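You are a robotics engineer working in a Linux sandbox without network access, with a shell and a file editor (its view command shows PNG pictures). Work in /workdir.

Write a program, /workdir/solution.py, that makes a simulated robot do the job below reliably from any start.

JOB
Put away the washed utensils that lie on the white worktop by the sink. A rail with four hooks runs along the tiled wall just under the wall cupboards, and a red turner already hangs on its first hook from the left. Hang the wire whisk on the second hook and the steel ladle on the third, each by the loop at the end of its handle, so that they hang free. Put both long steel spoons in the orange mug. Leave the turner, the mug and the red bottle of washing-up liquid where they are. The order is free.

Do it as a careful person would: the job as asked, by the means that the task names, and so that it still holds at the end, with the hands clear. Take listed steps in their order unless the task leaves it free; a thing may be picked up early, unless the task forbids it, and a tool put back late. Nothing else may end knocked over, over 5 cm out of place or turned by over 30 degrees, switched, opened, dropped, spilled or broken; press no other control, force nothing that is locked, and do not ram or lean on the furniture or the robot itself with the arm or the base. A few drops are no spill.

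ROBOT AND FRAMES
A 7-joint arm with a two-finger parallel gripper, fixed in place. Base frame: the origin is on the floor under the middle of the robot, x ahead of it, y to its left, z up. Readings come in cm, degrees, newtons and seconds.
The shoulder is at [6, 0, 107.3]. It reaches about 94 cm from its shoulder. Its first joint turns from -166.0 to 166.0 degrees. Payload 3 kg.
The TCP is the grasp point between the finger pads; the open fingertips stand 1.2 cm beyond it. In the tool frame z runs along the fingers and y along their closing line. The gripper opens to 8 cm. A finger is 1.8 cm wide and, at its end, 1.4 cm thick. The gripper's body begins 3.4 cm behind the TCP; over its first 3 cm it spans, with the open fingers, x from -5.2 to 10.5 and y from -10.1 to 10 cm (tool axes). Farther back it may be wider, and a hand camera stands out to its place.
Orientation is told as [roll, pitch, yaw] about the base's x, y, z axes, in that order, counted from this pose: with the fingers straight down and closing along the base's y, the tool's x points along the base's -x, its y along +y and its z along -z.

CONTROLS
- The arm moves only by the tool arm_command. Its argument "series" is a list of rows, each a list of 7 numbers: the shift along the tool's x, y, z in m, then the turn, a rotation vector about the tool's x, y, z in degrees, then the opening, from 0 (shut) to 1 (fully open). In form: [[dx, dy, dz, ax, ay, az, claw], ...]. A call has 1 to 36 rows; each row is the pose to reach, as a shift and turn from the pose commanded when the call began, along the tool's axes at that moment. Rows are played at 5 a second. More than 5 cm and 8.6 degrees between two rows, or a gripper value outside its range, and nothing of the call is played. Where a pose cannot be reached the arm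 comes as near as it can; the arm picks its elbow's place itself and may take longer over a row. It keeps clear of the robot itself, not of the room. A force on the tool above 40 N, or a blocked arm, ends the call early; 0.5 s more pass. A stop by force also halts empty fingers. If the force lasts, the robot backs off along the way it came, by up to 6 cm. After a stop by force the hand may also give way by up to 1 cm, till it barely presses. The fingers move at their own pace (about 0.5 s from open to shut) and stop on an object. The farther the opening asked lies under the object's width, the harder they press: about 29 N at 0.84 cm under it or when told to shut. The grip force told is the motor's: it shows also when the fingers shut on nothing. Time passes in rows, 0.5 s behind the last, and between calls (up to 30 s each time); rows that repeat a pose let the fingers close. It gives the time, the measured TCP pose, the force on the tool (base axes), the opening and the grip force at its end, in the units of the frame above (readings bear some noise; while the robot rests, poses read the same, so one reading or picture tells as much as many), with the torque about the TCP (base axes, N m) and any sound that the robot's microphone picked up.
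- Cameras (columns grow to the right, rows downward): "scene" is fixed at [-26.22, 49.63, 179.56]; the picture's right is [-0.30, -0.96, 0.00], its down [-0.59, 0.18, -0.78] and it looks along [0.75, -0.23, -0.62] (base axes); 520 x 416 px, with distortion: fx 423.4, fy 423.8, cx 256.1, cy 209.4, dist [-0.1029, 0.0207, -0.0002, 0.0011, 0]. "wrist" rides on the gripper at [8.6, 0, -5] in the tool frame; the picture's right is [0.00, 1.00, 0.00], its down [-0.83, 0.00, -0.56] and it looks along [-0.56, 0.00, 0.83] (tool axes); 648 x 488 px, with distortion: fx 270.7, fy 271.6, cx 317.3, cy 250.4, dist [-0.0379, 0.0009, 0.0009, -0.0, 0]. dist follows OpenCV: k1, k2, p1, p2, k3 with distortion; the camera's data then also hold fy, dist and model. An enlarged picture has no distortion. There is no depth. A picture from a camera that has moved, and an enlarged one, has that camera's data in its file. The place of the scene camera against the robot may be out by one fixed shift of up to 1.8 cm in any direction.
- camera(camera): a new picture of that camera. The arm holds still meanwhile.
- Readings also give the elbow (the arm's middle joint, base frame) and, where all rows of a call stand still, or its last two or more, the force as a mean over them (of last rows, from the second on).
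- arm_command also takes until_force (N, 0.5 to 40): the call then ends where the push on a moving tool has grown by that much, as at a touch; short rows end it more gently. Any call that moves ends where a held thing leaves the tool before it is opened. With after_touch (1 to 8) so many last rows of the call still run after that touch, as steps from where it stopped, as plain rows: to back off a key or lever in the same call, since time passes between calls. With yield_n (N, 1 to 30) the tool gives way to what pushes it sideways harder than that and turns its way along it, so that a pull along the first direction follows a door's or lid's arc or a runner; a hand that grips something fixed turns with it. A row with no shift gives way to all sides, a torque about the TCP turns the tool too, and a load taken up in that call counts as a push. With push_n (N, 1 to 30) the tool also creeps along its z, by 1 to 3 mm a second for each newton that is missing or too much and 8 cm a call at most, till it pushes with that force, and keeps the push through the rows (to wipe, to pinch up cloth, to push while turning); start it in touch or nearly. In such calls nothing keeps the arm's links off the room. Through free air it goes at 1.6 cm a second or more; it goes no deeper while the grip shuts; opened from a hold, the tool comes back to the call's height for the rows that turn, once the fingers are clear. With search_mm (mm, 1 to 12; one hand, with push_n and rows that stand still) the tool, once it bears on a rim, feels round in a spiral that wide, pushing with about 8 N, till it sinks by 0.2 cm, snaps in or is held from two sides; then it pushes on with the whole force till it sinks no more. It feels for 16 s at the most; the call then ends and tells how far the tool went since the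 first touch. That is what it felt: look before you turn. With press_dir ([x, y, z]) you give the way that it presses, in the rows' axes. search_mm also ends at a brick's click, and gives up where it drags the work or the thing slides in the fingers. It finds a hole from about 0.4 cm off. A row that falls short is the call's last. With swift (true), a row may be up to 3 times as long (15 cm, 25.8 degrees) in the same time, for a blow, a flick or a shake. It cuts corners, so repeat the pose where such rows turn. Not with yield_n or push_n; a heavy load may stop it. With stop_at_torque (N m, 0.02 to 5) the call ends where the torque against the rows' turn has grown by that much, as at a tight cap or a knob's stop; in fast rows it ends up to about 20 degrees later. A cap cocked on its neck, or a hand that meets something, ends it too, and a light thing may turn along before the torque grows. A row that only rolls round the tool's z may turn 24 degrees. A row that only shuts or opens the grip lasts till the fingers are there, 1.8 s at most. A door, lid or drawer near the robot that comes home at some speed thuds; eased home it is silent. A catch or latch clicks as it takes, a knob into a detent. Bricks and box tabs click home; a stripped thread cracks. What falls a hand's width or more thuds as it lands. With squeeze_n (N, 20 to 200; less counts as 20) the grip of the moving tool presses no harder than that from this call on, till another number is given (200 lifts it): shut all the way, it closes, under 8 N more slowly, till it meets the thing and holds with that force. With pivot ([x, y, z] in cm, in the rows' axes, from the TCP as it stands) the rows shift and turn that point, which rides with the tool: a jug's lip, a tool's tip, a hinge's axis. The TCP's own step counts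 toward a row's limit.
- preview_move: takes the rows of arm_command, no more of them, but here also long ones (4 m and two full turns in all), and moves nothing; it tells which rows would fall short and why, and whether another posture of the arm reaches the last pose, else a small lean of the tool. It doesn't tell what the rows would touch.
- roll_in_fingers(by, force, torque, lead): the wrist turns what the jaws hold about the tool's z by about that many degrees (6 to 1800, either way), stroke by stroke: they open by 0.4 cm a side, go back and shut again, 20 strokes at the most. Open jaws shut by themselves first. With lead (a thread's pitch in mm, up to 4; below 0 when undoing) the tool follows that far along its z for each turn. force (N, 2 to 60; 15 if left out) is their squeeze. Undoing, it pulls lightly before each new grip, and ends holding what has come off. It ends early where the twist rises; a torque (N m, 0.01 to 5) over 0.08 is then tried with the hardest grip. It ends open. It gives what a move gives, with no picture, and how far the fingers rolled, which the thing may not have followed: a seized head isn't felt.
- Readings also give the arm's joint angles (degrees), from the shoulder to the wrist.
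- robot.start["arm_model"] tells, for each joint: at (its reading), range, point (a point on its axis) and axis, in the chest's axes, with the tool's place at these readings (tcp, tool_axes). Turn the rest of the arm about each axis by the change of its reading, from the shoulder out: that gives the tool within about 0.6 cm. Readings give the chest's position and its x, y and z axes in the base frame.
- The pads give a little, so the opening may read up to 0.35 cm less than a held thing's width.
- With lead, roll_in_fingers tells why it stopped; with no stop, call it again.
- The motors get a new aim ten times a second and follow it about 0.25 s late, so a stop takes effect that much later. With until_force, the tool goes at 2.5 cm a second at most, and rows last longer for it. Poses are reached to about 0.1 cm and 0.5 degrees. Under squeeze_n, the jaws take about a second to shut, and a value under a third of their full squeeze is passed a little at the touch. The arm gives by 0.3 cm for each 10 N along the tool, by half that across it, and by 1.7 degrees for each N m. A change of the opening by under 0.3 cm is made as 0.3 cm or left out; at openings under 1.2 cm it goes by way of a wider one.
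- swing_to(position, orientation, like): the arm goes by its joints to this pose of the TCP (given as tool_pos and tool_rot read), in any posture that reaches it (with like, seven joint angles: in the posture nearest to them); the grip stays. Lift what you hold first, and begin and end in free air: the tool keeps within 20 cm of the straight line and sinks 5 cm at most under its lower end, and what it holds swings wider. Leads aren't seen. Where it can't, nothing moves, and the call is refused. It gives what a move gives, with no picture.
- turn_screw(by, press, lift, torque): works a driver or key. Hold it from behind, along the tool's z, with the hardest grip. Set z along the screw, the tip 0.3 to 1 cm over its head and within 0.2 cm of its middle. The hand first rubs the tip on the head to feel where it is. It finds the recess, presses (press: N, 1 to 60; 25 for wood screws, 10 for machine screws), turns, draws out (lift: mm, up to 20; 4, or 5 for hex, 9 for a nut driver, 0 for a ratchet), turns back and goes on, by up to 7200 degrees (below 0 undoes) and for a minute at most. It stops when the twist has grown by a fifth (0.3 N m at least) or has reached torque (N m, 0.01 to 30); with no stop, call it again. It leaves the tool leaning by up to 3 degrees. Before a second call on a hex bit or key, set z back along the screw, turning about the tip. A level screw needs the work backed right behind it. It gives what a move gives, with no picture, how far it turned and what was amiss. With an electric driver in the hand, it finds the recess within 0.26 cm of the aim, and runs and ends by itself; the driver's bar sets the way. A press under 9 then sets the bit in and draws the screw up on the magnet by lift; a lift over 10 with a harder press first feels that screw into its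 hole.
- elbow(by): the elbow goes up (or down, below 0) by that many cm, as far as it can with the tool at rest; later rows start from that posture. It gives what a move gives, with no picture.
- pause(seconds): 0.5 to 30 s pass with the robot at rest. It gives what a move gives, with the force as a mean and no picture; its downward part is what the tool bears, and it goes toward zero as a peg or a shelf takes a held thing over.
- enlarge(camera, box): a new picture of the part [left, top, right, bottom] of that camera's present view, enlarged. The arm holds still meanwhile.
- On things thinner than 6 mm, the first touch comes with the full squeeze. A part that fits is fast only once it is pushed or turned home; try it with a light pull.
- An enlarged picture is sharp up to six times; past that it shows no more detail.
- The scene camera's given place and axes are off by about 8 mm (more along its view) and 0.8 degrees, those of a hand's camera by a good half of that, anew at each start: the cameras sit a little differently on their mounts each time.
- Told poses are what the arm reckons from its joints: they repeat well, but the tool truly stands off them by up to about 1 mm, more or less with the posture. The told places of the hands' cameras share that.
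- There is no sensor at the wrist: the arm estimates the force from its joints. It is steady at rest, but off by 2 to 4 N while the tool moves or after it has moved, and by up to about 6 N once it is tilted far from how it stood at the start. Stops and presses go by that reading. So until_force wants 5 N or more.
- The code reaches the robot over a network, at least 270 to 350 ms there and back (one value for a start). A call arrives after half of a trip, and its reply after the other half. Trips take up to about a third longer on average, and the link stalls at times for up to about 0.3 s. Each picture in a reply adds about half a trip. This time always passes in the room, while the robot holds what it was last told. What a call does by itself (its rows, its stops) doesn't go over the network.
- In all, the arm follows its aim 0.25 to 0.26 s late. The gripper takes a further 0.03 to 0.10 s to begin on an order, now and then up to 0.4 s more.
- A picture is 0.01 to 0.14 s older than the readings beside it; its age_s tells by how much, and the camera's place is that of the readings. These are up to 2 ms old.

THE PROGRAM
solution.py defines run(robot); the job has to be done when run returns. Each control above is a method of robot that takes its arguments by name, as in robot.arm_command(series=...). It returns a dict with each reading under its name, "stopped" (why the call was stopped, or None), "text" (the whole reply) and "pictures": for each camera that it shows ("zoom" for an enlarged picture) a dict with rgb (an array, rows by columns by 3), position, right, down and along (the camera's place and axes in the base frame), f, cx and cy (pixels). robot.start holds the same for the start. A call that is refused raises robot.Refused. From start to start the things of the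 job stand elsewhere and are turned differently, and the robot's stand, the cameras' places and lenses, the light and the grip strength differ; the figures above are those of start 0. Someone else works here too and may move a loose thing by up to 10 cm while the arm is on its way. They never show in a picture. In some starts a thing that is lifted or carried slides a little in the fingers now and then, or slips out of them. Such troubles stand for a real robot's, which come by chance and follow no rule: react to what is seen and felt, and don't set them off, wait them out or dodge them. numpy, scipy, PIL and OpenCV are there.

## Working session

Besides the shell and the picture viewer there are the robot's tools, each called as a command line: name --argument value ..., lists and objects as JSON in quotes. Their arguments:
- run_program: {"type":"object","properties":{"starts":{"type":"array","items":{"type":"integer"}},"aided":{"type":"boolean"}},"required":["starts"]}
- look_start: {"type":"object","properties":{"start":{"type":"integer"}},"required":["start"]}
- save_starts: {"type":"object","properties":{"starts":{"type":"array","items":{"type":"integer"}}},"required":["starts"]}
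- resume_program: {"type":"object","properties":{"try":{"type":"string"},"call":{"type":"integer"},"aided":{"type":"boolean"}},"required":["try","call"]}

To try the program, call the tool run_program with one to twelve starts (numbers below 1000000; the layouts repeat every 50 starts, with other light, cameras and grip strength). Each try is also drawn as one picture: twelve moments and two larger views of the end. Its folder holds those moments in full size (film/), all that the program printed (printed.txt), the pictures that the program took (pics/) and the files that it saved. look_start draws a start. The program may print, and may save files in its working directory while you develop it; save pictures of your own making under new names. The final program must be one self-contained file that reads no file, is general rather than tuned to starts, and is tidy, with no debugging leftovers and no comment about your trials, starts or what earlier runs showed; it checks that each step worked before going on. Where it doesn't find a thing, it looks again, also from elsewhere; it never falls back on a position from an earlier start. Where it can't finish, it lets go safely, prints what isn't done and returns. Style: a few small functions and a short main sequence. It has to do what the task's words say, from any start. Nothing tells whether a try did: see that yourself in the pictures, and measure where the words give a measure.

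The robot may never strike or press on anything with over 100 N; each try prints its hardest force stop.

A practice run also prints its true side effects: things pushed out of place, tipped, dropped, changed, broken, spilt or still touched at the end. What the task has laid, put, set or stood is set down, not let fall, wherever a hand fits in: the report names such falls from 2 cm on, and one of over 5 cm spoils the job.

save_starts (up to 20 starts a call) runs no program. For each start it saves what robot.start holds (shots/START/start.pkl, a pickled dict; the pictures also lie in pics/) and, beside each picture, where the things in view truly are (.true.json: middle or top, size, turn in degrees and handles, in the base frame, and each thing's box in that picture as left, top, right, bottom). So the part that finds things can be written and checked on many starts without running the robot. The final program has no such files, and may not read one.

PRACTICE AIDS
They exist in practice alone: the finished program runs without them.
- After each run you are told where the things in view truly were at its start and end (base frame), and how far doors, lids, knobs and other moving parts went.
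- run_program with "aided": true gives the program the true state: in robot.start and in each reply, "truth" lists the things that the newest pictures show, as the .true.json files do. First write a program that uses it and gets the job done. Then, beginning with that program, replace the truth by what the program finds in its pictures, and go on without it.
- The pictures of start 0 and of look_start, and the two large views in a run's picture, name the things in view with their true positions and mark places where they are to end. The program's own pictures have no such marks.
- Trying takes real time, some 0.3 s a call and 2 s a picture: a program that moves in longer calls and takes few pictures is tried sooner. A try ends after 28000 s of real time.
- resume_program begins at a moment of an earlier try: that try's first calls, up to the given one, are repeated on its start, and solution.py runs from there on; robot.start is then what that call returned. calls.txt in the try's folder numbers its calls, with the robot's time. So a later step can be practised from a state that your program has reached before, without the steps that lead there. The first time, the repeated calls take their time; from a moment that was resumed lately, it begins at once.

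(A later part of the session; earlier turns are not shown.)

```bash
cd /workdir; cat src/g_survey.py src/h_pick.py
```

```text
# ---------------------------------------------------------------- taking stock

KINDS = {"mug": MUG, "ladle": LADLE, "first spoon": SPOON, "second spoon": SPOON, "whisk": WHISK}
JOB = ["whisk", "ladle", "first spoon", "second spoon"]
SURVEYS = [[(-22, -16, -12, 3), (-38, -24, -12, 3), (-38, -48, -12, 3), (-44, -68, -8, 3)],       # spots, and how far aside to look from
           [(-16, -12, -20, -8), (-18, -32, -16, 8), (-42, -18, 0, -8), (-42, -42, 0, 10), (-42, -62, -14, 12)]]


def get_bearings(arm):
    """Find the kitchen, turning the hand on the spot until one pose of it matches far better than any other."""
    views, guesses = [], []
    for swivel in (0, -70, -70, 210):
        if swivel:
            by_the_mast = gap_to_balls(carry_balls(arm.tool, HAND_BALLS), STAND_BALLS) < 1
            arm.swing(arm.joints, np.clip(arm.joints + (-15 * by_the_mast, 0, 0, 0, 0, 0, swivel), LOWEST, HIGHEST))
        views.append(arm.look())
        calibrate(arm, views)
        guesses += find_kitchen(views[-1])
        scores = len(views) * match(views, KITCHEN_OUTLINE, np.array(guesses), 1.1, 0, 2)
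        kitchen = guesses[scores.argmax()]
        rivals = [score for guess, score in zip(guesses, scores) if np.linalg.norm(guess - kitchen) > 8]
        note("kitchen", scores.max(), max([0.3, *rivals]), as_six(kitchen))
        if scores.max() > max([0.3, *rivals]) + 0.2:
            break
    if scores.max() < 0.5:
        raise Failed("the worktop is not in view")
    arm.base = np.linalg.inv(kitchen)


def look_down(arm, spot, height, aside=0 * X):
    """Go where the camera looks down at a spot on the worktop, from as nearly above it as the arm can."""
    spot = np.r_[spot[:2], WORKTOP]
    home = unit(np.r_[(carry(arm.base, SHOULDER) - spot)[:2], 0])
    arm.face(spot, [spot + aside + back * home + (height - back / 4) * Z for back in range(0, 40, 5)])


def look_again(arm, views, name):
    """The pose of a thing that does not show clearly in the views, from a close look at the three likeliest; None if it is in none."""
    kind, tried = KINDS[name], []
    found = [*sightings(views, kind), *(ladle_sightings(views) if kind is LADLE else ())]
    for guess, score in sorted(found, key=lambda one: -one[1]):
        middle = carry(guess, kind.balls[:, :3].mean(0))
        if score > 0.2 and may_lie(kind, guess) and len(tried) < 3 and all(np.linalg.norm(middle - other) > 4 for other in tried):
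            tried.append(middle)
            note("again", name, score, guess[:2, 3], heading(guess[:3, 0]))
            with contextlib.suppress(Failed):
                look_down(arm, middle, 30)
                return look_closely(arm, name, guess, least=0.65)
    return None


def survey(arm, stowed, stations):
    """Look over the whole worktop, and give the poses of what lies there."""
    views = []
    for station in stations:
        look_down(arm, station, 42, (*station[2:], 0))
        views.append(arm.look())
    calibrate(arm, views)
    arm.base = np.linalg.inv(refine_kitchen(views, np.eye(4))) @ arm.base
    places, due = {}, [name for name in JOB if name not in stowed]
    for view in views:
        view.hide(SINK_RIM)
    for least, names in ((0.25, ["mug"]), (0.6, due), (0.4, due), (0.55, [name for name in stowed if KINDS[name] is SPOON])):
        for name in [name for name in KINDS if name in names and name not in places]:      # the clearest first, lest one be taken for another
            kind = KINDS[name]
            place, score = spot([view.in_colour() for view in views] if kind is MUG else views, kind)
            note("spot", name, score, place[:2, 3], heading(place[:3, 0]))
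            if score > least:
                places[name], arm.clutter[name] = place, carry_balls(place, kind.balls)
                for view in views:
                    view.hide(arm.clutter[name])
    found = {name: look_again(arm, views, name) for name in due if name not in places}
    return places | {name: place for name, place in found.items() if place is not None}


# ---------------------------------------------------------------- picking up, sliding and laying down

FINGERTIPS = np.array(list(itertools.product((-0.9, 0.9), (-1, 1), [1.2])))
LADLE_RIDGE = [(0, -0.1, 1.53), (0, 0, 1.73), (30, 1, 2.11), (54, 1.97, 2.47), (84, 3.34, 2.77),     # as the ladle rolls, how far aside
               (115, 4.99, 3.32), (150, 7.05, 3.43), (180, 8.73, 3.01)]                              # and up its handle's edge is


def grip(along, slant, roll=0.0, height=0.0, swivel=0.0):
    """The tool's pose on a handle, so far from its end, with the camera on the end's side."""
    return pose((-along, 0, height)) @ turn(Z, swivel) @ turn(X, 180 + roll) @ turn(Y, slant)


def grips(kind, place):
    """Ways to take a thing that lies in this pose, with their costs.  The ladle must be held where it balances."""
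    if kind is WHISK:
        roll = roll_of(place)
        return [(abs(along - 9) + abs(lean - roll - 5) / 5 - slant / 10, grip(along, slant, lean - roll))
                for along in (8, 9) for slant in (18, 26) for lean in range(-15, 16, 6)]
    if kind is LADLE:
        return [(cost + abs(swivel) / 5, grip(along, slant, 0, 0.12 + 0.043 * along, swivel)) for swivel in (-8, 0, 8)
                for cost, along, slant in ((0, 19.2, -3), (1, 19.2, -9), (1.5, 18.5, 0), (3, 19.2, -15), (3, 17.5, -3))]
    return [(abs(along - 5) / 3 + abs(swivel) / 10 - slant / 10, grip(along, slant - 1.2, 0, 0, swivel))
            for along in (2, 3, 4, 5, 6) for slant in (-3, -9) for swivel in (-15, 0, 15)]


def on_top(tool, kind):
    """The pose, raised till the fingertips just clear the worktop; for a flat spoon they press on it lightly."""
    lowest = carry(tool, FINGERTIPS * (1, kind.opening / 2 + 1.3, 1))[:, 2].min()
    return pose(max(0, WORKTOP + (-0.13 if kind is SPOON else 0.08) - lowest) * Z) @ tool


def overlooking(tool, place):
    """A pose above a grip from which the camera sees the handle up to its end."""
    return back(tool, 12) @ pose(max(0, between(tool, place)[0, 3] - 6) * X)


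def plan_grip(arm, name, place):
    """The handiest grip on a thing, as a pose on the thing, and the posture from which to come down to it."""
    kind = KINDS[name]
    place = level(place) @ LADLE.rests[0] if kind is LADLE else place
    costs, tools = zip(*[(cost, on_top(place @ hold, kind)) for cost, hold in grips(kind, place)])
    with arm.allowing(name):
        order = arm.ranked(tools, costs, kind.opening)
        ways = [[overlooking(tools[k], place), back(tools[k], 4), tools[k], pose(13 * Z) @ tools[k]] for k in order]
        number, joints = arm.plan(ways, kind.opening)
    return between(place, tools[order[number]]), joints


def can_grip(arm, name, place):
    with contextlib.suppress(Failed):
        return bool(plan_grip(arm, name, place))


def align_end(view, place, guess):
    """A spoon's pose, slid along the handle to where its end shows, or to where that was guessed if it is out of view."""
    along, slides = unit(place[:3, 0] * (1, 1, 0)), np.linspace(-4, 4, 321)
    poses = np.array([pose(along * (slide + along @ (guess - place)[:3, 3])) @ place for slide in slides])
    return poses[np.argmax(match([view], SPOON.outline[SPOON.outline[:, 0] == 0], poses, 1.1) - 0.1 * np.abs(slides))]


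def ladle_rest(view, place):
    """How far the ladle is rolled.  Its bowl tells, and if that is out of view the guess stands."""
    bowl = LADLE.outline[LADLE.outline[:, 0] < -23]
    if view.shows(carry(place, bowl[:, :3])) < 0.4:
        return between(level(place), place)
    found = np.array([settle(view, LADLE, level(place) @ rest, tries=3)[0] for rest in LADLE.rests])
    scores = match([view], np.vstack([LADLE.outline, bowl, bowl]), found, 1.1, slack=2)
    return LADLE.rests[np.argmax(scores - [abs(roll_of(rest)) / 2000 for rest in LADLE.rests])]


def look_closely(arm, name, place, again=False, least=0.5):
    """Where a thing lies now, as seen from here, after a guess.  Looking again, from nearer, only tells how far aside."""
    kind = KINDS[name]
    view = arm.look(carry(place, kind.outline[:, :3]), 0.8 if again else 2)
    view.hide(carry_balls(arm.tool @ arm.held, KINDS[arm.holding].balls) if arm.holding else SINK_RIM)
    view = view.in_colour() if kind is MUG else view
    found = settle(view, kind, level(place) @ (ladle_rest(view, place) if kind is LADLE and not again else kind.rests[0]),
                   (0, 0.4, 0, 0, 0, 0.4) if again else 1)[0]
    score = match([view], kind.outline, found[None], 1.1, slack=2)[0] / max(view.shows(carry(found, kind.outline[:, :3])), 0.25)
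    note("close", name, score, as_six(between(place, found)), roll_of(found), view.index)
    if score < least:
        raise Failed(f"the {name} is no longer where it was seen")
    if kind is SPOON:
        found = align_end(view, found, place)
        note("end", between(place, found)[0, 3], view.shows(carry(found, [1.5 * X])))
    arm.clutter[name] = carry_balls(found, kind.balls)
    return found @ turn(X, roll_of(place)) if kind is WHISK else found


def find_loop(arm, place):
    """The whisk's pose with its loop in the x-z plane, from a look at the loop from each side."""
    views = []
    for side in (-1, 1):
        look_down(arm, place[:3, 3], 20, carry(place, (-3, side * 11, 0)) * (1, 1, 0) - place[:3, 3] * (1, 1, 0))
        place = look_closely(arm, "whisk", place)
        views.append(arm.look(carry(place, [(0.5, 0, 0), (-3, 0, 0)]), 1.5))
    place = fit(views, WHISK_LOOP, place, (0.2, 0.15, 0.15, 20, 0.5, 1), 2, tries=2)[0]
    place, score = likeliest(fit(views, WHISK_LOOP, place @ turn(X, roll), (0.1, 0.05, 0.05, 10, 0.3, 0.5), 1.5, tries=1) for roll in range(0, 180, 36))
    note("loop", score, place[:3, 3], roll_of(place), view_ids(views))
    if score < 0.3:
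        raise Failed("the whisk's loop can't be made out")
    return place @ turn(X, 180 * (place[2, 2] < 0))


def check_grip(arm, name):
    if abs(arm.width - KINDS[name].width) > 0.4:
        raise Failed(f"the {name} is not between the fingers")


def end_shift(view, held):
    """How far along its handle the held whisk has slid, and how clearly the domed end of that shows."""
    slides = np.linspace(-3, 3, 301)
    scores = match([view], WHISK_END, np.array([held @ pose(slide * X) for slide in slides]), 1.2, 1, 3)
    best = np.argmax(scores - 0.05 * np.abs(slides))
    return slides[best], scores[best]


def see_held(arm):
    """Bring the held thing's pose up to date."""
    name, held, kind = arm.holding, arm.held, KINDS[arm.holding]
    check_grip(arm, name)
    view = arm.look(carry(arm.tool @ held, [*kind.shown[:, :3], *[X] * (kind is WHISK)]), 1).in_hand()
    facing = held @ turn(X, np.degrees(np.arctan(held[1, 2] / held[1, 1])))
    pinch = facing @ pose(np.linalg.inv(facing)[:3, 3])
    found, score = fit([view], moved(between(pinch, facing), kind.shown), pinch, kind.play, 1.2, flipped=1, toll=0.01)
    held = found @ between(pinch, held)
    note("held", name, score, as_six(between(pinch, found)), arm.width, view.index)
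    if kind is WHISK:
        shift, score = end_shift(view, found @ between(pinch, facing))
        held = held @ pose(shift * X)
        note("bar", shift, score)
    if score > 0.3:
        take_hold(arm, name, held)
    elif not view.dark:
        raise Failed(f"the {name} has shifted in the fingers")


def take_hold(arm, name, held):
    balls = KINDS[name].balls
    arm.holding, arm.held, arm.load = name, held, carry_balls(held, balls[balls[:, 0] < -5])


def right_ladle(arm, place):
    """Roll the ladle back towards lying on its handle: the shut fingertips press on the upper edge of that and draw it aside.

    From far over it is only rolled to its last stop but one, for it easily goes too far."""
    side, roll = np.sign(roll_of(place)), abs(roll_of(place))
    stages = [(side * aside, WORKTOP + height) for angle, aside, height in LADLE_RIDGE if 30 * (roll > 45) <= angle < roll + 1][::-1]
    path = np.array([stages[0] + np.array((0, 8)), stages[0] + np.array((0, 1)), *stages])
    ridge = level(place @ pose((-9, side * 0.69, 0.97))) @ pose((path[0, 0] - 0.3 * side) * Y)
    ways = [[ridge @ pose((0, -aside, height)) @ grip(0, -4, swivel=swivel) @ pose(-1.2 * Z) for aside, height in path]
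            for swivel in (0, -15, 15, -30, 30)]
    with arm.allowing("ladle"):
        number, joints = arm.plan(ways, 0, 12)
    arm.travel(joints)
    arm.move(openings=(0, 0))
    arm.approach(ways[number][1])
    arm.move(*ways[number][2:], step=0.12, until_force=16)
    note("righted", roll_of(place), arm.reading["ft_force"], arm.reading["stopped"], (arm.tool - ways[number][-1])[:3, 3])
    arm.move(pose(Z) @ arm.aim, step=0.2)
    arm.move(back(arm.aim, 11), openings=[8])
    return level(place) @ pose(0.6 * (path[0, 0] - path[-1, 0]) * Y) @ LADLE.rests[0]


def free_slides(arm, name, place):
    """The three best ways to slide a thing past nothing to where it can be gripped, each as a row of moves.  A spoon can't be turned."""
    kind, upright = KINDS[name], level(place) @ KINDS[name].rests[0]
    middle = pose(carry(place, kind.balls[:, :3].mean(0)))
    sixes = np.array([(*length * turn(Z, direction)[:3, 0], 0, 0, yaw) for length in (3, 6, 9, 12, 16, 22) for direction in range(0, 360, 20)
                      for yaw in ([0] if kind is SPOON else range(-90, 91, 30))])
    slides = np.array([middle @ nudges(np.linspace(0 * six, six, 12)) @ np.linalg.inv(middle) for six in sixes])
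    with arm.allowing(name):
        gaps = np.array([arm.gap(placed(slide @ place, kind.balls), FURNITURE[2:]) for slide in slides])
        costs = np.linalg.norm(sixes / (15, 15, 15, 90, 90, 90), axis=1) + 6 * np.exp(-gaps[:, -1] / 4) * (kind is LADLE)
        order = arm.ranked(slides[:, -1] @ upright @ min(grips(kind, upright), key=lambda one: one[0])[1], costs, kind.opening)
    good = (slides[k] for k in order if gaps[k].min() > min(gaps[k, 0] - 0.1, 1)
            and on_worktop(carry(slides[k, -1] @ place, kind.balls[:, :3]), 5 * (kind is LADLE)) and can_grip(arm, name, slides[k, -1] @ place))
    return list(itertools.islice(good, 3))


def touches(kind):
    """Ways to get hold of a thing to slide it: the cost, a point on the thing, and the tool's pose as seen from there."""
    if kind is SPOON:
        return [(abs(along - 12) / 12 + abs(slant) / 40 + abs(np.sin(np.radians(2 * yaw))) / 3, (-along, 0, -0.22),
                 grip(0, slant, swivel=yaw) @ pose((0.9 * np.sign(slant), 0, -1.2)))
                for along in (3, 6, 9, 12, 14, BOWL) for yaw in range(0, 360, 15) for slant in (-20, 0, 20)]
    return [((19 - along) / 4 + abs(slant) / 30, (-along, 0, 0.87 * (kind is LADLE)), grip(0, slant, height=-0.8, swivel=yaw))
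            for along in range(4, 20 if kind is LADLE else 11, 3) for yaw in (0, 180) for slant in range(-45, 46, 15)]


def slide_clear(arm, name, place):
    """Slide a thing to where it can be gripped, a spoon under the shut fingertips, anything else between them; gives its pose there."""
    kind, opening = KINDS[name], 4 * (KINDS[name] is not SPOON)
    tool_at = lambda place, point, hold: on_top(pose(carry(place, point), level(place)[:3, :3]) @ hold, kind)
    costs, tools = map(np.array, zip(*[(cost, tool_at(place, *touch)) for cost, *touch in touches(kind)]))
    clear, slides = gap_to_balls(placed(tools, HAND_BALLS), carry_balls(place, kind.balls)) > 0, free_slides(arm, name, place)
    with arm.allowing(name):
        options = [(slide, k) for slide in slides for k in arm.ranked(tools, costs, opening)[:60] if clear[k]]
        number, joints = arm.plan([[back(tools[k], 12), *slide @ tools[k]] for slide, k in options], opening, 12)
    slide, k = options[number]
    note("slide", name, as_six(between(level(place), level(slide[-1] @ place))), touches(kind)[k][1], as_six(touches(kind)[k][2]), number)
    arm.travel(joints)
    place = look_closely(arm, name, place)
    tool = tool_at(place, *touches(kind)[k][1:])
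    arm.move(openings=[opening] * 2)
    arm.approach(back(tool, 1.5))
    arm.move(tool, step=0.3, until_force=16)
    if opening:
        arm.move(pose(0.1 * Z) @ arm.aim, openings=(0, 0))
        arm.move(*pose(3 * Z) @ slide @ arm.aim, step=0.4, swivel=2, until_force=14)
        arm.move(pose(((tool - arm.aim)[2, 3] + 0.5) * Z) @ arm.aim, step=0.3, until_force=10)
    elif not arm.reading["stopped"]:
        arm.move(slide[-1] @ tool, step=0.25, until_force=14)
    note("slid", arm.reading["ft_force"], arm.reading["stopped"], arm.width)
    place = level(arm.tool @ np.linalg.inv(tool) @ place) @ between(level(place), place)
    arm.clutter[name] = carry_balls(place, kind.balls)
    arm.move(openings=[opening] * 2)
    arm.move(back(arm.aim, 12), step=2, openings=[8])
    return place


def come_over(arm, name, place):
    """Bring the hand over a thing; gives where that lies now, and the grip as a pose on it."""
    for attempt in range(6):
        hold, joints = plan_grip(arm, name, place)
        arm.travel(joints)
        place = look_closely(arm, name, place)
        if name != "ladle" or abs(roll_of(place)) < 15:
            return place, hold
        balls = arm.clutter[name]
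        with arm.allowing(name):
            can_roll = on_worktop(balls[:, :3], 2) and (attempt or arm.gap(balls, FURNITURE[2:]) > 6)
        place = right_ladle(arm, place) if can_roll else slide_clear(arm, name, place)
    raise Failed("the ladle will not lie on its handle")


def close_on(arm, name, place):
    """Shut the fingers on a thing that lies on the worktop; gives its pose in the tool's frame."""
    kind = KINDS[name]
    place, hold = come_over(arm, name, place)
    arm.opening = kind.opening
    arm.approach(back(on_top(place @ hold, kind), 4))
    place = look_closely(arm, name, place, again=True)
    tool = on_top(place @ hold, kind)
    arm.move(*[back(tool, distance) for distance in (4, 0.6, 0.4, 0.3, 0.2, 0.1, 0)], step=0.7, until_force=10)
    note("down", as_six(between(tool, arm.tool)), arm.reading["ft_force"], arm.reading["stopped"])
    if np.linalg.norm(between(tool, arm.tool)[:3, 3]) > 0.5:
        raise Failed(f"the fingers met something on their way to the {name}")
    with contextlib.suppress(Failed):                  # fingers that rub on the worktop can jolt the arm to a stop
        arm.move(openings=[0])
    arm.move(openings=(0, 0))
    note("grip", arm.width, arm.reading["grip_force"])
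    check_grip(arm, name)
    held = between(arm.tool, place)
    held = turn(Z, -heading(held[:3, 0])) @ held
    held[1, 3] = 0
    return held


def pick(arm, name, place):
    """Take a thing off the worktop."""
    if name == "whisk":
        place = find_loop(arm, place)
    take_hold(arm, name, close_on(arm, name, place))
    del arm.clutter[name]
    arm.move(pose(2 * Z) @ arm.aim, step=0.7)
    arm.move(pose(11 * Z) @ arm.aim, step=2)
    see_held(arm)


def lay_down(arm, doubt):
    """Lay the held thing on a free part of the worktop, with room for it to have slid by that share of the way to its end."""
    name, kind = arm.holding, KINDS[arm.holding]
    balls = np.vstack([kind.balls, kind.balls + (doubt * np.linalg.inv(arm.held)[0, 3], 0, 0, 0)])
    arm.load, middle = carry_balls(arm.held, balls[balls[:, 0] < -5]), pose(-balls[:, 0].min() / 2 * X)
    rests = [kind.rests[0] @ turn(X, roll) for roll in range(-90, 90, 6)] if kind is WHISK else kind.rests[:1]
    options = [(np.hypot(x + 35, y + 26) / 10 + abs(yaw) / 90 + abs(roll_of(rest)) / 6, pose((x, y, 0)) @ turn(Z, yaw) @ middle @ rest)
               for x in range(-45, -24, 4) for y in range(-56, -13, 5) for yaw in range(-135, 181, 45) for rest in rests]
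    costs, places = zip(*[(cost, place) for cost, place in options if on_worktop(carry(place, balls[:, :3]), 4)])
    tools = [on_top(arm.tool_for(place), kind) for place in places]
    costs = costs + 8 * np.exp(-arm.gap(placed(np.array(places), balls), FURNITURE[2:]) / 3)
    order = [k for k in arm.ranked(tools, costs, kind.opening) if tools[k][2, 2] < -0.5]
    number, joints = arm.plan([[pose(13 * Z) @ tools[k], tools[k]] for k in order], kind.opening, 11)
    note("lay down", name, doubt, as_six(places[order[number]]))
    arm.travel(joints)
    arm.move(tools[order[number]], step=0.4, until_force=12)
    arm.clutter[name] = carry_balls(places[order[number]], balls)
    arm.release([kind.opening] * 3, 11)


def free_hand(arm):
    """Lay down what the hand may hold, or else draw it clear of things."""
    arm.move(openings=[arm.opening] * 2)
    if arm.holding and arm.width > 0.12:
        try:
            lay_down(arm, 1)
        except Failed:
            lay_down(arm, 0)
    elif arm.opening < 7.5:
        arm.holding, arm.load = None, NO_BALLS
        rooms = arm.hand_room(np.array([back(arm.aim, distance) for distance in range(9)]))
        arm.release([min(8, arm.width + 1.2)] * 2, np.minimum(rooms, 3).argmax() if arm.aim[2, 3] > OVER_THINGS else 9)
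```

```bash
cd /workdir; cat src/i_hang.py src/j_mug.py src/k_job.py
```

```text
# ---------------------------------------------------------------- hanging

SEAT = 142.3                                           # the height of a hook's wire at its lowest
HOOKS = {"whisk": 0, "ladle": -10, "nothing": -20}
HOOK_WIRE = np.array([(-1.4, 0, 1.9), (-1.4, 0, 0.6), (-1.2, 0, 0.2), (-0.75, 0, 0), (0.75, 0, 0), (1.2, 0, 0.2), (1.4, 0, 0.6), (1.4, 0, 4)])
HOOK_OUTLINE = rod(*np.c_[HOOK_WIRE, np.full(8, 0.19)], spacing=0.1)
LEAD_IN = np.array([pose((-21 - 0.8 * k, -8 - 2.4 * k, -2 - 2 * k)) for k in range(7)])        # the way up to a hook, backwards
HOOK_BALLS = {f"hook for {name}": np.c_[HOOK_WIRE + (0, y, SEAT), np.full(8, 0.3)] for name, y in HOOKS.items()}


def attitude(twist, rise, roll, swing=0):
    """A thing turned from lying with its end towards the wall.  At a roll of 90 the hand is on its right."""
    return turn(Z, twist) @ turn(Y, -rise) @ turn(X, roll) @ turn(Y, -swing)


def hanging(name, side):
    """The pose in which a thing hangs on its hook, with its upper side to the right (1) or to the left (-1)."""
    return attitude(0, 90, side * 90, 10) @ pose(-0.55 * X) if name == "ladle" else pose(-0.2 * Z) @ attitude(0, 90, side * 90)


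def find_hook(arm, name):
    """The pose of a thing's hook, from a look at it from each side, and from farther off too if it is not plain."""
    hook, views = pose((0, HOOKS[name], SEAT)), []
    for ahead, below, least in ((14, 3, 0.45), (26, 8, 0.35)):
        for side in (1, -1):
            arm.face(hook[:3, 3] + Z, [carry(hook, (-ahead - more, side * 13, -below)) for more in (0, 3, 7, 12)])
            views.append(arm.look(carry(hook, HOOK_WIRE), 2))
        found, score = fit(views, HOOK_OUTLINE, hook, (0.5, 0.5, 0.2, 0, 0, 0), 1.5, flipped=1)
        note("hook", name, score, found[:3, 3], view_ids(views))
        if score > least:
            return found
    raise Failed(f"the hook for the {name} can't be made out")


def plan_hanging(arm, hook, way_in, entries, exits):
    """The best attitudes in which to hang the held thing and to let go of it, and the posture to come from.

    way_in gives the thing's poses for an entry attitude; entries and exits are lists of costs and attitudes."""
    tool = lambda T: arm.tool_for(hook @ T)
    with arm.allowing(f"hook for {arm.holding}"):
        ins = arm.ranked([tool(way_in(turned)[-3]) for _, turned in entries], np.array([cost for cost, _ in entries]))
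        outs = arm.ranked([tool(pose(-0.4 * X) @ turned) for _, turned in exits], np.array([cost for cost, _ in exits]))
        pairs = [(entries[ins[i]][1], exits[outs[j]][1]) for i, j in sorted(np.ndindex(min(len(ins), 30), min(len(outs), 30)), key=sum)]
        pairs = [(entry, leaving) for entry, leaving in pairs if entry[:3, 2] @ leaving[:3, 2] > 0]
        ways = ([LEAD_IN[0] @ way_in(entry)[0], *way_in(entry), pose(-0.4 * X) @ leaving] for entry, leaving in pairs)
        number, joints = arm.plan(([*map(tool, way)] for way in ways), 8, 6)
    note("plan", number, [np.round(as_six(T)[3:]) for T in pairs[number]], joints)
    return *pairs[number], joints


def come_to_hook(arm, hook, way_in, entries, exits):
    """Bring the held thing before its hook; gives its attitudes for hanging.

    It is turned low over the worktop, for what falls into the sink is lost, and again if it tips in the fingers meanwhile."""
    for _ in range(3):
        held = arm.held
        entry, leaving, joints = plan_hanging(arm, hook, way_in, entries, exits)
        near = arm.tool_for(hook @ way_in(entry)[0])
        count, joints = arm.go_along(joints, LEAD_IN @ near)
        note("lead", count)
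        arm.travel(joints)
        see_held(arm)
        if np.linalg.norm(as_six(between(held, arm.held))[3:]) < 7:
            break
    arm.move(*(LEAD_IN @ near)[:count][::-1], near)
    return entry, leaving


def whisk_way(entry):
    """The loop's way: to under the hook's tip, round it in front, over it and down."""
    outwards = -unit(entry[:3, 0] * (1, 1, 0))
    return [pose(HOOK_WIRE[0] + out * outwards + up * Z) @ entry
            for out, up in ((4, -4), (0, -4), (2, -3.5), (2, 0.7), (0, 0.7), (0, 0.4), (0, -0.9))]


def lower_loop(arm, hook, over, threaded):
    """Lower the whisk's loop, here and there, till a tug tells that the hook's tip is in it; gives the hook's pose as felt."""
    sight = unit((hook @ over - arm.tool @ arm.lens)[:3, 3] * (1, 1, 0))      # along it the loop's place is least sure
    for aside in (-0.1, -0.4, 0.2, -0.7, 0.5, -1, 0.8, -1.3):
        see_held(arm)
        guess = pose(aside * sight) @ hook
        arm.move(arm.tool_for(guess @ over))
        arm.move(arm.tool_for(guess @ threaded), step=0.15, until_force=10)
        note("lowered", aside, (arm.tool @ arm.held)[:3, 3] - hook[:3, 3], arm.reading["ft_force"], arm.reading["stopped"])
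        if not arm.reading["stopped"] and (arm.tool @ arm.held - guess @ threaded)[2, 3] < 0.3:
            arm.move(arm.tool_for(guess @ threaded @ pose(-1.3 * X)), step=0.1, until_force=10)
            note("tug", (arm.tool @ arm.held)[:3, 3] - hook[:3, 3], arm.reading["ft_force"], arm.reading["stopped"])
            if arm.reading["stopped"]:
                return pose(0.8 * aside * sight) @ hook
        arm.move(pose(1.8 * Z) @ arm.aim, step=0.5)
    raise Failed("the whisk's loop would not go over its hook")


def thread_whisk(arm, hook):
    """Bring the whisk's loop over the hook's tip; gives the tool's way to swing it down."""
    entries = [((rise / 15) ** 2 + (roll / 15) ** 2 + abs(twist - 30) / 60, attitude(twist, rise, -90 - roll))
               for twist in (15, 30, 45, 60) for rise in (5, 10, 15, 20, 24) for roll in range(-10, 31, 5)]
    exits = [((90 - rise) / 6 + (twist / 30) ** 2 + (swing / 15) ** 2, attitude(twist, rise, -90, swing))
             for twist in (20, 30, 40) for rise in range(35, 76, 5) for swing in (-10, 0, 10, 20)]
    entry, leaving = come_to_hook(arm, hook, whisk_way, entries, exits)
    tool = lambda T: arm.tool_for(hook @ T)
    near, under, *around, over, _, threaded = whisk_way(entry)
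    views = []
    for way in ([under], around, [over]):
        arm.move(*map(tool, way), step=1.5)
        views.append(arm.look(carry(hook, HOOK_WIRE[:5]), 0.8))
        views[-1].hide(carry_balls(arm.tool @ arm.held, ball_row((-1.3, 0, 0, 0.6), (-8, 0, 0, 0.6), 12)))
    seen, score = fit(views, HOOK_OUTLINE[HOOK_OUTLINE[:, 0] < 0.5], hook, (0.2, 0.2, 0.1, 0, 0, 0), 1.5, flipped=1)
    note("hook again", score, seen[:3, 3] - hook[:3, 3], view_ids(views))
    hook = seen if score > 0.35 else hook
    with arm.leaving_by(*map(tool, (over, *around[::-1], near))):
        hook = lower_loop(arm, hook, over, threaded)
    swing = [entry @ nudge(as_six(between(entry, leaving)) * share) for share in np.linspace(0, 1, 9)]
    bend = [(-1.4, 0, 1)] + [(-0.75 - 0.65 * np.cos(angle), 0, 0.65 - 0.65 * np.sin(angle)) for angle in np.radians(np.linspace(10, 75, 8))]
    return [tool(pose(point) @ turned) for point, turned in zip(bend, swing)]


def ladle_way(entry, aside=0.0, lean=0.5):
    """From the front to above the hook, sideways till the handle leans on the wire, and down along it."""
    def leaning(x, z, press):
        place = pose((x + aside, 0, z)) @ entry @ pose(-0.75 * X)
        return pose((carry(np.linalg.inv(place), (-1, 0, 0.7))[2] - 0.56 - press) / entry[1, 2] * Y) @ place
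    high = 3.1 + 2 * entry[2, 0]
    return [leaning(*step) for step in ((-5, high + lean, -1.8), (-0.4, high + lean, -1.8), (-0.4, high + lean, 0),
                                        (-0.4, high, lean), (0.2, 2.2, lean), (0, -2.2, lean))]


def thread_ladle(arm, hook):
    """Lower the ladle's bent end over the hook till the hook bears it; gives the tool's way to swing it down."""
    entries = [((90 - rise) / 10 + (twist / 10) ** 2 + ((swing - 10) / 20) ** 2, attitude(side * twist, rise, side * 90, swing))
               for side in (1, -1) for twist in (0, -6, -12) for rise in range(45, 81, 5) for swing in (0, 10, 20, 30)]
    exits = [((90 - rise) / 10 + (twist / 20) ** 2 + ((swing - 10) / 10) ** 2, attitude(side * twist, rise, side * 90, swing))
             for side in (1, -1) for twist in (0, -10, -20, -30) for rise in range(40, 81, 5) for swing in (5, 10, 15, 20)]
    entry, leaving = come_to_hook(arm, hook, ladle_way, entries, exits)
    tool = lambda T: arm.tool_for(hook @ T)
    for aside, lean in ((0, 0.5), (0.3, 1.1), (-0.3, 1.1)):
        see_held(arm)
        *over, funnel, low = map(tool, ladle_way(entry, aside, lean))
        with arm.leaving_by(over[0]):
            arm.move(*over, step=0.7)
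        arm.move(funnel, low, step=0.15, until_force=10)
        arch = carry(np.linalg.inv(hook) @ arm.tool @ arm.held, 0.75 * X)
        note("lowered", aside, arch, arm.reading["ft_force"], arm.reading["stopped"], "expected", 0.19 + 1.02 * entry[0, 0])
        if arm.reading["stopped"] and arch[2] < 1.3 + entry[0, 0]:
            break
        arm.move(*over[::-1], step=0.7)
    else:
        raise Failed("the ladle would not catch on its hook")
    with contextlib.suppress(Failed):
        see_held(arm)
    arch = carry(np.linalg.inv(hook) @ arm.tool @ arm.held, 0.75 * X) + 0.2 * Z
    return [tool(pose(arch) @ T @ pose(-0.75 * X)) for T in [entry, *glide(entry, leaving, 1, 3)]]


def hang(arm, hook):
    """Hang the held thing on its hook and take the hand away."""
    name = arm.holding
    way = (thread_whisk if name == "whisk" else thread_ladle)(arm, hook)
    with contextlib.suppress(Failed):                  # on the hook as it is, it may as well swing down by itself
        arm.move(*way, step=0.5, swivel=4)
    note("swung", arm.reading["ft_force"], arm.reading["stopped"])
    arm.clutter[name] = carry_balls(hook @ hanging(name, -np.sign((arm.tool @ arm.held)[1, 2])), KINDS[name].balls)
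    arm.release([*np.arange(arm.width + 0.3, 8, 0.35), 8], 6)


def see_hanging(arm, name):
    """Whether a thing hangs on its hook, by a look from the left or else from the right."""
    kind, hook = KINDS[name], pose((0, HOOKS[name], SEAT))
    places = np.array([hook @ hanging(name, side) for side in (1, -1)])
    for aside in (10, -10):
        arm.face(carry(hook, -12 * Z), [carry(hook, (-ahead, aside, -12)) for ahead in (30, 35, 40)])
        view = arm.look(placed(places, kind.balls)[..., :3].reshape(-1, 3), 5)
        score = max(fit([view], kind.outline, place, (0.3, 0.5, 0.5, 0, 2, 2), flipped=1)[1] for place in places)
        note("hangs", name, score, view.index)
        if score > 0.45:
            return True
    return False


# ---------------------------------------------------------------- standing a spoon in the mug

MUG_DEPTH = 8.7
STICKING_OUT = SPOON.outline[SPOON.outline[:, 0] > -14]


def mug_way(mug, held, direction, lean, roll):
    """The tool's way with a spoon: where the camera sees the mug, over its rim, inside it and at its floor."""
    above, inside, bottom = [pose(mug[:3, 3]) @ turn(Z, direction) @ pose((-aside * lean / 24, 0, height)) @ attitude(0, 90 - lean, roll)
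                             @ pose(BOWL * X) @ np.linalg.inv(held) for aside, height in ((0.3, 4.5), (0.5, -2), (0.8, 2.4 - MUG_DEPTH))]
    looking = pose(mug[:3, 3]) @ turn(Z, heading(above[:3, 2])) @ pose((-13, 0, 16)) @ attitude(0, 35, 180)
    return [looking, above, inside, bottom]


def plan_standing(arm, mug, towards):
    """The best attitude in which to put a spoon into the mug, to lean about the way wished, and the posture to begin in."""
    options = list(itertools.product(range(0, 360, 15), (6, 15, 24, 30), (0, -30, 30, -60, 60, -90, 90, -135, 135, 180)))
    ways = [mug_way(mug, arm.held, *option) for option in options]
    outwards = unit(mug[:3, 3] - carry(arm.base, SHOULDER))
    costs = np.array([abs(lean - 24) / 10 + abs(roll) / 60 - way[1][:3, 2] @ outwards for (_, lean, roll), way in zip(options, ways)])
    costs += [(((direction - heading(towards) + 180) % 360 - 180) / 50) ** 2 for direction, _, _ in options]
    costs += gap_to_boxes(placed(np.array([leaning_in(mug, option[0], 36) for option in options]), SPOON.balls), FURNITURE[2:]) < 0.5
    costs += [np.clip(FRONT + 8 - carry(way[0] @ arm.held, -12 * X)[0], 0, 10) / 4 for way in ways]        # it is not to be held over the floor
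    order = arm.emptied().ranked([way[3] for way in ways], costs, 3)
    order = [k for k in order if arm.gap(placed(np.array([ways[k][0], *glide(*ways[k][:2], 4, 15)]), arm.load)).min() > 0.5]
    number, joints = arm.emptied().plan([ways[k] for k in order], 3, 6)
    note("mug plan", options[order[number]], number, joints)
    return options[order[number]], joints


def leaning_in(mug, direction, lean):
    """The pose of a spoon that stands in the mug and leans on its rim."""
    return pose(mug[:3, 3]) @ turn(Z, direction) @ pose(3.4 * X) @ attitude(0, 90 - lean, 0) @ pose((20.9 - MUG_DEPTH / np.cos(np.radians(lean))) * X)


def stand_in_mug(arm, mug, towards):
    """Lower the held spoon into the mug and take the hand away; gives the poses of the mug and the spoon."""
    name = arm.holding
    option, joints = plan_standing(arm, mug, towards)
    arm.travel(joints)
    see_held(arm)
    mug = look_closely(arm, "mug", mug)
    looking, above, inside, bottom = mug_way(mug, arm.held, *option)
    arm.move(above)
    for aside in (0, 0.8, -0.8):
        shift = pose(aside * turn(Z, option[0])[:3, 1])
        arm.move(shift @ inside, shift @ bottom, step=0.4, until_force=10)
        note("lowered", aside, (arm.tool - bottom)[2, 3], arm.reading["ft_force"], arm.reading["stopped"], arm.width)
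        if (arm.tool - bottom)[2, 3] < 2.5:
            break
        arm.move(pose(2 * Z) @ arm.aim, step=0.7)
    else:
        arm.move(above, looking, step=1.5)
        raise Failed(f"the {name} would not go into the mug")
    check_grip(arm, name)
    place = leaning_in(mug, option[0], 36)
    arm.clutter[name] = carry_balls(place, SPOON.balls)
    arm.release([1.7] * 4, 6)                          # a finger that opens wider can pin the spoon to the rim
    return mug, place


def see_standing(arm, mug):
    """The pose of a spoon that stands in the mug, if one is seen there from above or else from a side."""
    poses = np.array([leaning_in(mug, direction, lean) for direction in range(0, 360, 2) for lean in (28, 32, 36, 40)])
    for aside in (0, 10):
        look_down(arm, mug[:3, 3], 38, aside * Y)
        view = arm.look(mug[:3, 3] + 4 * Z, 10)
        guess = poses[match([view], STICKING_OUT, poses, 1.5, 1, 6).argmax()]
        place, score = fit([view], STICKING_OUT, guess, (0.3, 0.4, 0.3, 0, 2, 2), flipped=1, toll=0.01)
        note("stands", score, heading(place[:3, 0]), as_six(between(guess, place)), view.index)
        if score > 0.5:
            return place
    return None


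# ---------------------------------------------------------------- the job

ROUNDS = 24


def put_on_hook(arm, name, places, stowed):
    hook = find_hook(arm, name)
    pick(arm, name, places.pop(name))
    stowed[name] = hook
    hang(arm, hook)
    if not see_hanging(arm, name):
        raise Failed(f"the {name} is not on its hook")


def put_in_mug(arm, name, places, stowed):
    """The spoon is to lean beside the other if that stands in the mug already, and else out of the way to it."""
    if "mug" not in places:
        raise Failed("the mug was not seen")
    pick(arm, name, places.pop(name))
    other = JOB[2] if name == JOB[3] else JOB[3]
    towards = stowed[other][:3, 0] if other in stowed else (places["mug"] - places.get(other, arm.base))[:3, 3]
    places["mug"], stowed[name] = stand_in_mug(arm, places["mug"], towards)
    place = see_standing(arm, places["mug"])
    if place is None:
        raise Failed(f"the {name} is not in the mug")
    stowed[name], arm.clutter[name] = place, carry_balls(place, SPOON.balls)


def take_stock(arm, stowed, stations):
    """Gives the poses of what lies on the worktop.  What lies there, or is not seen in its place, is no longer stowed."""
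    for name in [name for name in stowed if name in HOOKS and not see_hanging(arm, name)]:
        del stowed[name]
    places = survey(arm, stowed, stations)
    spoons = [name for name in stowed if name not in HOOKS]
    standing = any(name not in places for name in spoons) and "mug" in places and see_standing(arm, places["mug"]) is not None
    for name in spoons:
        if name in places or not standing:
            del stowed[name]
    return places


def work_through(arm, places, stowed, tries):
    """Put away what lies about.  What has failed often comes last, and what is hemmed in comes after what is not."""
    while names := [name for name in JOB if name in places]:
        name = min(names, key=lambda name: (tries[name] // 3, not can_grip(arm, name, places[name])))
        tries[name] += 1
        if not can_grip(arm, name, places[name]):
            places[name] = slide_clear(arm, name, places[name])
        (put_on_hook if name in HOOKS else put_in_mug)(arm, name, places, stowed)


def run(robot):
    arm, stowed, tries, idle = Arm(robot), {}, collections.Counter(), 0
    for number in range(1, ROUNDS + 1):
        try:
            if not arm.clutter:
                get_bearings(arm)
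                arm.clutter.update(HOOK_BALLS)
            free_hand(arm)
            places = take_stock(arm, stowed, SURVEYS[(number - 1) % 2])
            idle = 0 if any(name in places for name in JOB) else idle + 1
            if len(stowed) == len(JOB) or idle == 4 or number == ROUNDS:
                break
            work_through(arm, places, stowed, tries)
        except (Failed, robot.Refused) as trouble:
            note("FAILED", trouble)
            print("Trouble:", trouble)
    left = [name for name in JOB if name not in stowed]
    print("Not put away: " + ", ".join(left) if left else "All is put away.")
```

```bash
cd /workdir; ./sum.sh 052; cat dev/dbg.py; cat dev/t_v.py; diff <(cat src_048/g_survey.py) src/g_survey.py
```

```text
== 052_start117 [1041/2085] All is put away.
[146/376] FAILED the whisk is no longer where it was seen
[309/749] STOP pick stopped in row 5: the held thing left the tool; the commanded pose is now the measured one [1.1, -2.3, -0.8] [  -3.2   32.8   50.4   99.8   -7.2   40.8 -190.5]
[309/749] FAILED the arm stopped: stopped in row 5: the held thing left the tool; the commanded pose is now the measured one
[471/1044] FAILED the arm can't get there
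[473/1050] lay down whisk 1 [ -8.   -16.    91.98 -41.98   3.91   1.5 ]
== 052_start118 [3912/6197] Not put away: whisk
[123/296] FAILED the whisk is no longer where it was seen
[246/527] FAILED the whisk is no longer where it was seen
[356/769] FAILED the whisk is no longer where it was seen
[565/1198] FAILED the ladle would not catch on its hook
[566/1200] lay down ladle 1 [ -1.75 -21.    92.6    0.    -5.3    0.  ]
[968/1962] FAILED the ladle would not catch on its hook
[969/1965] lay down ladle 1 [ -2.1 -26.   92.6   0.   -5.3   0. ]
[1254/2454] FAILED the arm can't get there
[1550/2923] FAILED the whisk is no longer where it was seen
[1705/3149] FAILED the whisk's loop can't be made out
[1856/3358] FAILED the whisk is no longer where it was seen
[2006/3577] FAILED the whisk is no longer where it was seen
[2146/3786] FAILED the whisk is no longer where it was seen
[2290/3989] FAILED the whisk is no longer where it was seen
[2427/4174] FAILED the whisk is no longer where it was seen
[2673/4531] FAILED the whisk is no longer where it was seen
[2818/4738] FAILED the whisk is no longer where it was seen
[2954/4933] FAILED the whisk is no longer where it was seen
[3117/5143] FAILED the whisk's loop can't be made out
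[3269/5321] FAILED the whisk is no longer where it was seen
[3404/5513] FAILED the whisk is no longer where it was seen
[3541/5695] FAILED the whisk is no longer where it was seen
[3696/5903] FAILED the whisk's loop can't be made out
[3835/6086] FAILED the whisk is no longer where it was seen
== 052_start119 [888/1845] All is put away.
[386/894] STOP pick stopped in row 5: the held thing left the tool; the commanded pose is now the measured one [0.2, -0.1, -0.8] [ 37.  -17.2 -22.2 142.8 -14.3  51.3  69.3]
[386/894] FAILED the arm stopped: stopped in row 5: the held thing left the tool; the commanded pose is now the measured one
[456/1032] FAILED the first spoon is no longer where it was seen
[546/1210] STOP stand_in_mug the held thing left the tool; the commanded pose is now the measured one [0.4, 0.5, -0.8] [  3.5 -19.1  13.6 138.3 -13.7  46.6 -28. ]
[546/1210] FAILED the arm stopped: the held thing left the tool; the commanded pose is now the measured one
[690/1480] STOP pick stopped in row 6: the held thing left the tool; the commanded pose is now the measured one [-0.3, 1.0, -1.6] [ 16.1  -4.4  -7.2 129.    4.   51.2 -43.5]
[690/1480] FAILED the arm stopped: stopped in row 6: the held thing left the tool; the commanded pose is now the measured one
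== 052_start120 [1039/2100] All is put away.
[154/408] STOP pick stopped in row 1: the held thing left the tool; the commanded pose is now the measured one [-0.6, -0.1, 0.6] [  71.6  -18.8  -82.3  150.6  -25.7   13.3 -167. ]
[154/408] FAILED the arm stopped: stopped in row 1: the held thing left the tool; the commanded pose is now the measured one
[437/1022] STOP come_to_hook the held thing left the tool; the commanded pose is now the measured one [0.3, 1.0, 0.0] [  -7.7  -16.   -22.8  130.6   16.4   81.9 -110.6]
[437/1022] FAILED the arm stopped: the held thing left the tool; the commanded pose is now the measured one
[764/1630] STOP pick stopped in row 3: the held thing left the tool; the commanded pose is now the measured one [-0.3, 0.3, -0.2] [  9.2 -26.2 -48.3 151.3 -31.   46.4  52.5]
[764/1630] FAILED the arm stopped: stopped in row 3: the held thing left the tool; the commanded pose is now the measured one
== 052_start121 [845/1732] All is put away.
[146/378] FAILED the whisk is no longer where it was seen
[244/568] FAILED the whisk is no longer where it was seen
== 052_start122 [707/1565] All is put away.
[136/370] FAILED the whisk is no longer where it was seen
== 052_start123 [1485/2985] All is put away.
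[148/425] STOP pick stopped in row 6: the held thing left the tool; the commanded pose is now the measured one [-0.3, 0.9, -4.4] [  92.7  -28.7  -42.6  148.   -10.3   38.2 -163.5]
[148/425] FAILED the arm stopped: stopped in row 6: the held thing left the tool; the commanded pose is now the measured one
[413/1004] STOP pick stopped in row 6: the held thing left the tool; the commanded pose is now the measured one [1.2, 1.1, -2.3] [  48.4  -32.9  -11.3  156.1   -7.2   53.9 -182. ]
[413/1004] FAILED the arm stopped: stopped in row 6: the held thing left the tool; the commanded pose is now the measured one
[569/1275] STOP come_to_hook the held thing left the tool; the commanded pose is now the measured one [-1.3, -0.4, -3.7] [  31.7  -25.5    2.   143.1   12.1   68.4 -137.9]
[569/1275] FAILED the arm stopped: the held thing left the tool; the commanded pose is now the measured one
[712/1583] FAILED the ladle is no longer where it was seen
[854/1857] FAILED the arm can't get there
[978/2108] FAILED the first spoon is no longer where it was seen
[1124/2368] FAILED the ladle is not between the fingers
== 052_start125 [740/1496] All is put away.
[292/667] STOP pick stopped in row 1: the held thing left the tool; the commanded pose is now the measured one [-0.1, -0.6, -2.0] [  10.3  -15.3  -24.9  155.2   -9.7   36.8 -185.8]
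[292/667] FAILED the arm stopped: stopped in row 1: the held thing left the tool; the commanded pose is now the measured one
== 052_start128 [667/1368] All is put away.
[113/311] FAILED the whisk is no longer where it was seen
== 052_start130 [758/1657] All is put away.
[150/389] FAILED the hand met something on its way
== 052_start132 [540/1162] All is put away.
== 052_start159 [1199/2504] All is put away.
[249/673] FAILED the whisk's loop would not go over its hook
[250/678] lay down whisk 1 [-15.75 -16.    91.98   0.     4.1    0.  ]
[597/1395] FAILED the ladle is not between the fingers
[598/1398] lay down ladle 1 [-41.   -58.92  92.6   -4.16  -4.16 -89.93]
[655/1584] STOP lay_down stopped in row 29: the held thing left the tool; the commanded pose is now the measured on [2.1, 0.7, 2.6] [   2.7  -10.2   15.2  147.8   32.9   62.4 -139.9]
[1024/2220] FAILED the second spoon is no longer where it was seen

import pickle, time
np.set_printoptions(precision=2,suppress=True,linewidth=200)
_N=[0]; TAG=['']
_vinit=View.__init__
def _view_init(self,arm,picture):
    _vinit(self,arm,picture)
    p=dict(picture); p['rgb']=cv2.imencode('.png',np.ascontiguousarray(picture['rgb']))[1]
    r={k:v for k,v in arm.reading.items() if k not in('pictures',)}
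    if _N[0]==0:
        s=dict(arm.robot.start); s['pictures']={'wrist':dict(s['pictures']['wrist'])}; pickle.dump(s,open('start.pkl','wb'))
    import sys
    f=sys._getframe(1); names=[]
    while f is not None and len(names)<3:
        if f.f_code.co_name not in('look','<listcomp>','<genexpr>','_w'): names.append(f.f_code.co_name)
        f=f.f_back
    self.index=_N[0]
    pickle.dump(dict(pic=p,reading=r,base=arm.base,mount=arm.mount,tag=TAG[0] or names[0]),open('view%03d.pkl'%_N[0],'wb')); _N[0]+=1
View.__init__=_view_init
_T0=time.time(); _ARM=[None]
_ainit=Arm.__init__
def _arm_init(self,robot): _ainit(self,robot); _ARM[0]=self
Arm.__init__=_arm_init
def note(*a):
    import sys
    f=lambda x: '%.2f'%x if isinstance(x,(float,np.floating)) else str(x)
    with open('log.txt','a') as o: o.write('[%.0f/%.0f] '%(_ARM[0].reading['time_s'],time.time()-_T0)+' '.join(map(f,a))+'\n')
def view_ids(views): return [v.index for v in views]
_FITS=[]; _fit=fit
def fit(views,outline,start,*a,**k):
    T,sc=_fit(views,outline,start,*a,**k)
    import sys
    pickle.dump(dict(ids=view_ids(views),riding=views[0].riding,outline=outline,start=start,T=T,score=sc,base=_ARM[0].base,mount=_ARM[0].mount,by=sys._getframe(1).f_code.co_name,a=a,k=k),open('fits.pkl','ab'))
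    return T,sc
def truth_of(name):
    for t in _ARM[0].reading.get('truth',[]):
        if name.split()[-1] in t['name']: note('   truth',t['name'],carry(_ARM[0].base,t.get('centre',t.get('top'))),t['yaw'],t.get('tilt'))
_arr=Arm.arrived; _LAST={}
def _arrived(self,told,may_stop=False):
    import sys
    r=self.reading; f=sys._getframe(1)
    while f.f_code.co_name in('approach','move','swing','travel','<genexpr>','release','face','look_down','_arrived'): f=f.f_back
    who=f.f_code.co_name
    pickle.dump(dict(who=who,base=self.base,told=told,holding=self.holding,held=self.held,**{k:v for k,v in r.items() if k not in('pictures','text')}),open('calls.pkl','ab'))
    if r['stopped'] and (not may_stop or 'as much as was asked' not in r['stopped']): note('STOP',who,r['stopped'][:90],r['ft_force'],self.joints)
    ts=[t for t in r.get('truth',[]) if 'centre' in t]
    if self.holding:
        Ti=np.linalg.inv(self.measured()); c=[np.r_[carry(Ti,t['centre']),carry(Ti,t['handles'][0]) if t.get('handles') else []] for t in ts if self.holding.split()[-1] in t['name']]
        if c:
            c=min(c,key=lambda p:np.linalg.norm(p[:3])); l=_LAST.get('held')
            if l is None or len(l)!=len(c) or np.abs(c-l).max()>.28: note('   TRUE in hand',who,c,'' if l is None or len(l)!=len(c) else c-l); _LAST['held']=c
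    else: _LAST.pop('held',None)
    for t in ts:
        if any(w in t['name'] for w in('spoon','whisk','ladle')): continue
        l=_LAST.setdefault(t['name'],(np.array(t['centre']),t.get('yaw',0)))
        if .35<np.abs(t['centre']-l[0]).max()<15 and sum(u['name']==t['name'] for u in ts)==1: note('   TRUE moved',who,t['name'],t['centre']-l[0]); _LAST[t['name']]=(np.array(t['centre']),t.get('yaw',0))
    return _arr(self,told,may_stop)
Arm.arrived=_arrived
from fits import *
# usage: cols width run:spec ...   spec = vN (view) or N (fit on view N, last one)
ims=[];lab=[];cache={}
for a in sys.argv[3:]:
    r,specs=a.split(':'); d=glob.glob('../runs/'+r.replace('_','_start'))[0]
    if d not in cache: cache[d]=(*load_run(d),load_fits(d))
    arm,vs,F=cache[d]
    for sp in specs.split(','):
        if sp[0]=='v': ims.append(np.uint8(np.clip(vs[int(sp[1:])].rgb,0,255))); lab.append(r+' '+sp); continue
        i=int(sp.rstrip('c')); f=[f for f in F if i in f['ids']][-1]
        ims.append(overlay(arm,vs,f,i,30*(sp[-1]=='c'))); lab.append('%s %s v%d %.2f'%(r,f['by'],i,f['score']))
mont(ims,'/workdir/v/a.png',int(sys.argv[1]),int(sys.argv[2]),int(int(sys.argv[2])*.753),labels=lab)
5a6
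> JOB = ["whisk", "ladle", "first spoon", "second spoon"]
37a39,53
> def look_again(arm, views, name):
>     """The pose of a thing that does not show clearly in the views, from a close look at the three likeliest; None if it is in none."""
>     kind, tried = KINDS[name], []
>     found = [*sightings(views, kind), *(ladle_sightings(views) if kind is LADLE else ())]
>     for guess, score in sorted(found, key=lambda one: -one[1]):
>         middle = carry(guess, kind.balls[:, :3].mean(0))
>         if score > 0.2 and may_lie(kind, guess) and len(tried) < 3 and all(np.linalg.norm(middle - other) > 4 for other in tried):
>             tried.append(middle)
>             note("again", name, score, guess[:2, 3], heading(guess[:3, 0]))
>             with contextlib.suppress(Failed):
>                 look_down(arm, middle, 30)
>                 return look_closely(arm, name, guess, least=0.65)
>     return None
> 
> 
46c62,64
<     places, due = {}, [name for name in KINDS if name not in stowed]
---
>     places, due = {}, [name for name in JOB if name not in stowed]
>     for view in views:
>         view.hide(SINK_RIM)
48c66
<         for name in [name for name in names if name not in places]:  # the clearest first, lest one be taken for another
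---
>         for name in [name for name in KINDS if name in names and name not in places]:      # the clearest first, lest one be taken for another
56c74,75
<     return places
---
>     found = {name: look_again(arm, views, name) for name in due if name not in places}
>     return places | {name: place for name, place in found.items() if place is not None}
```

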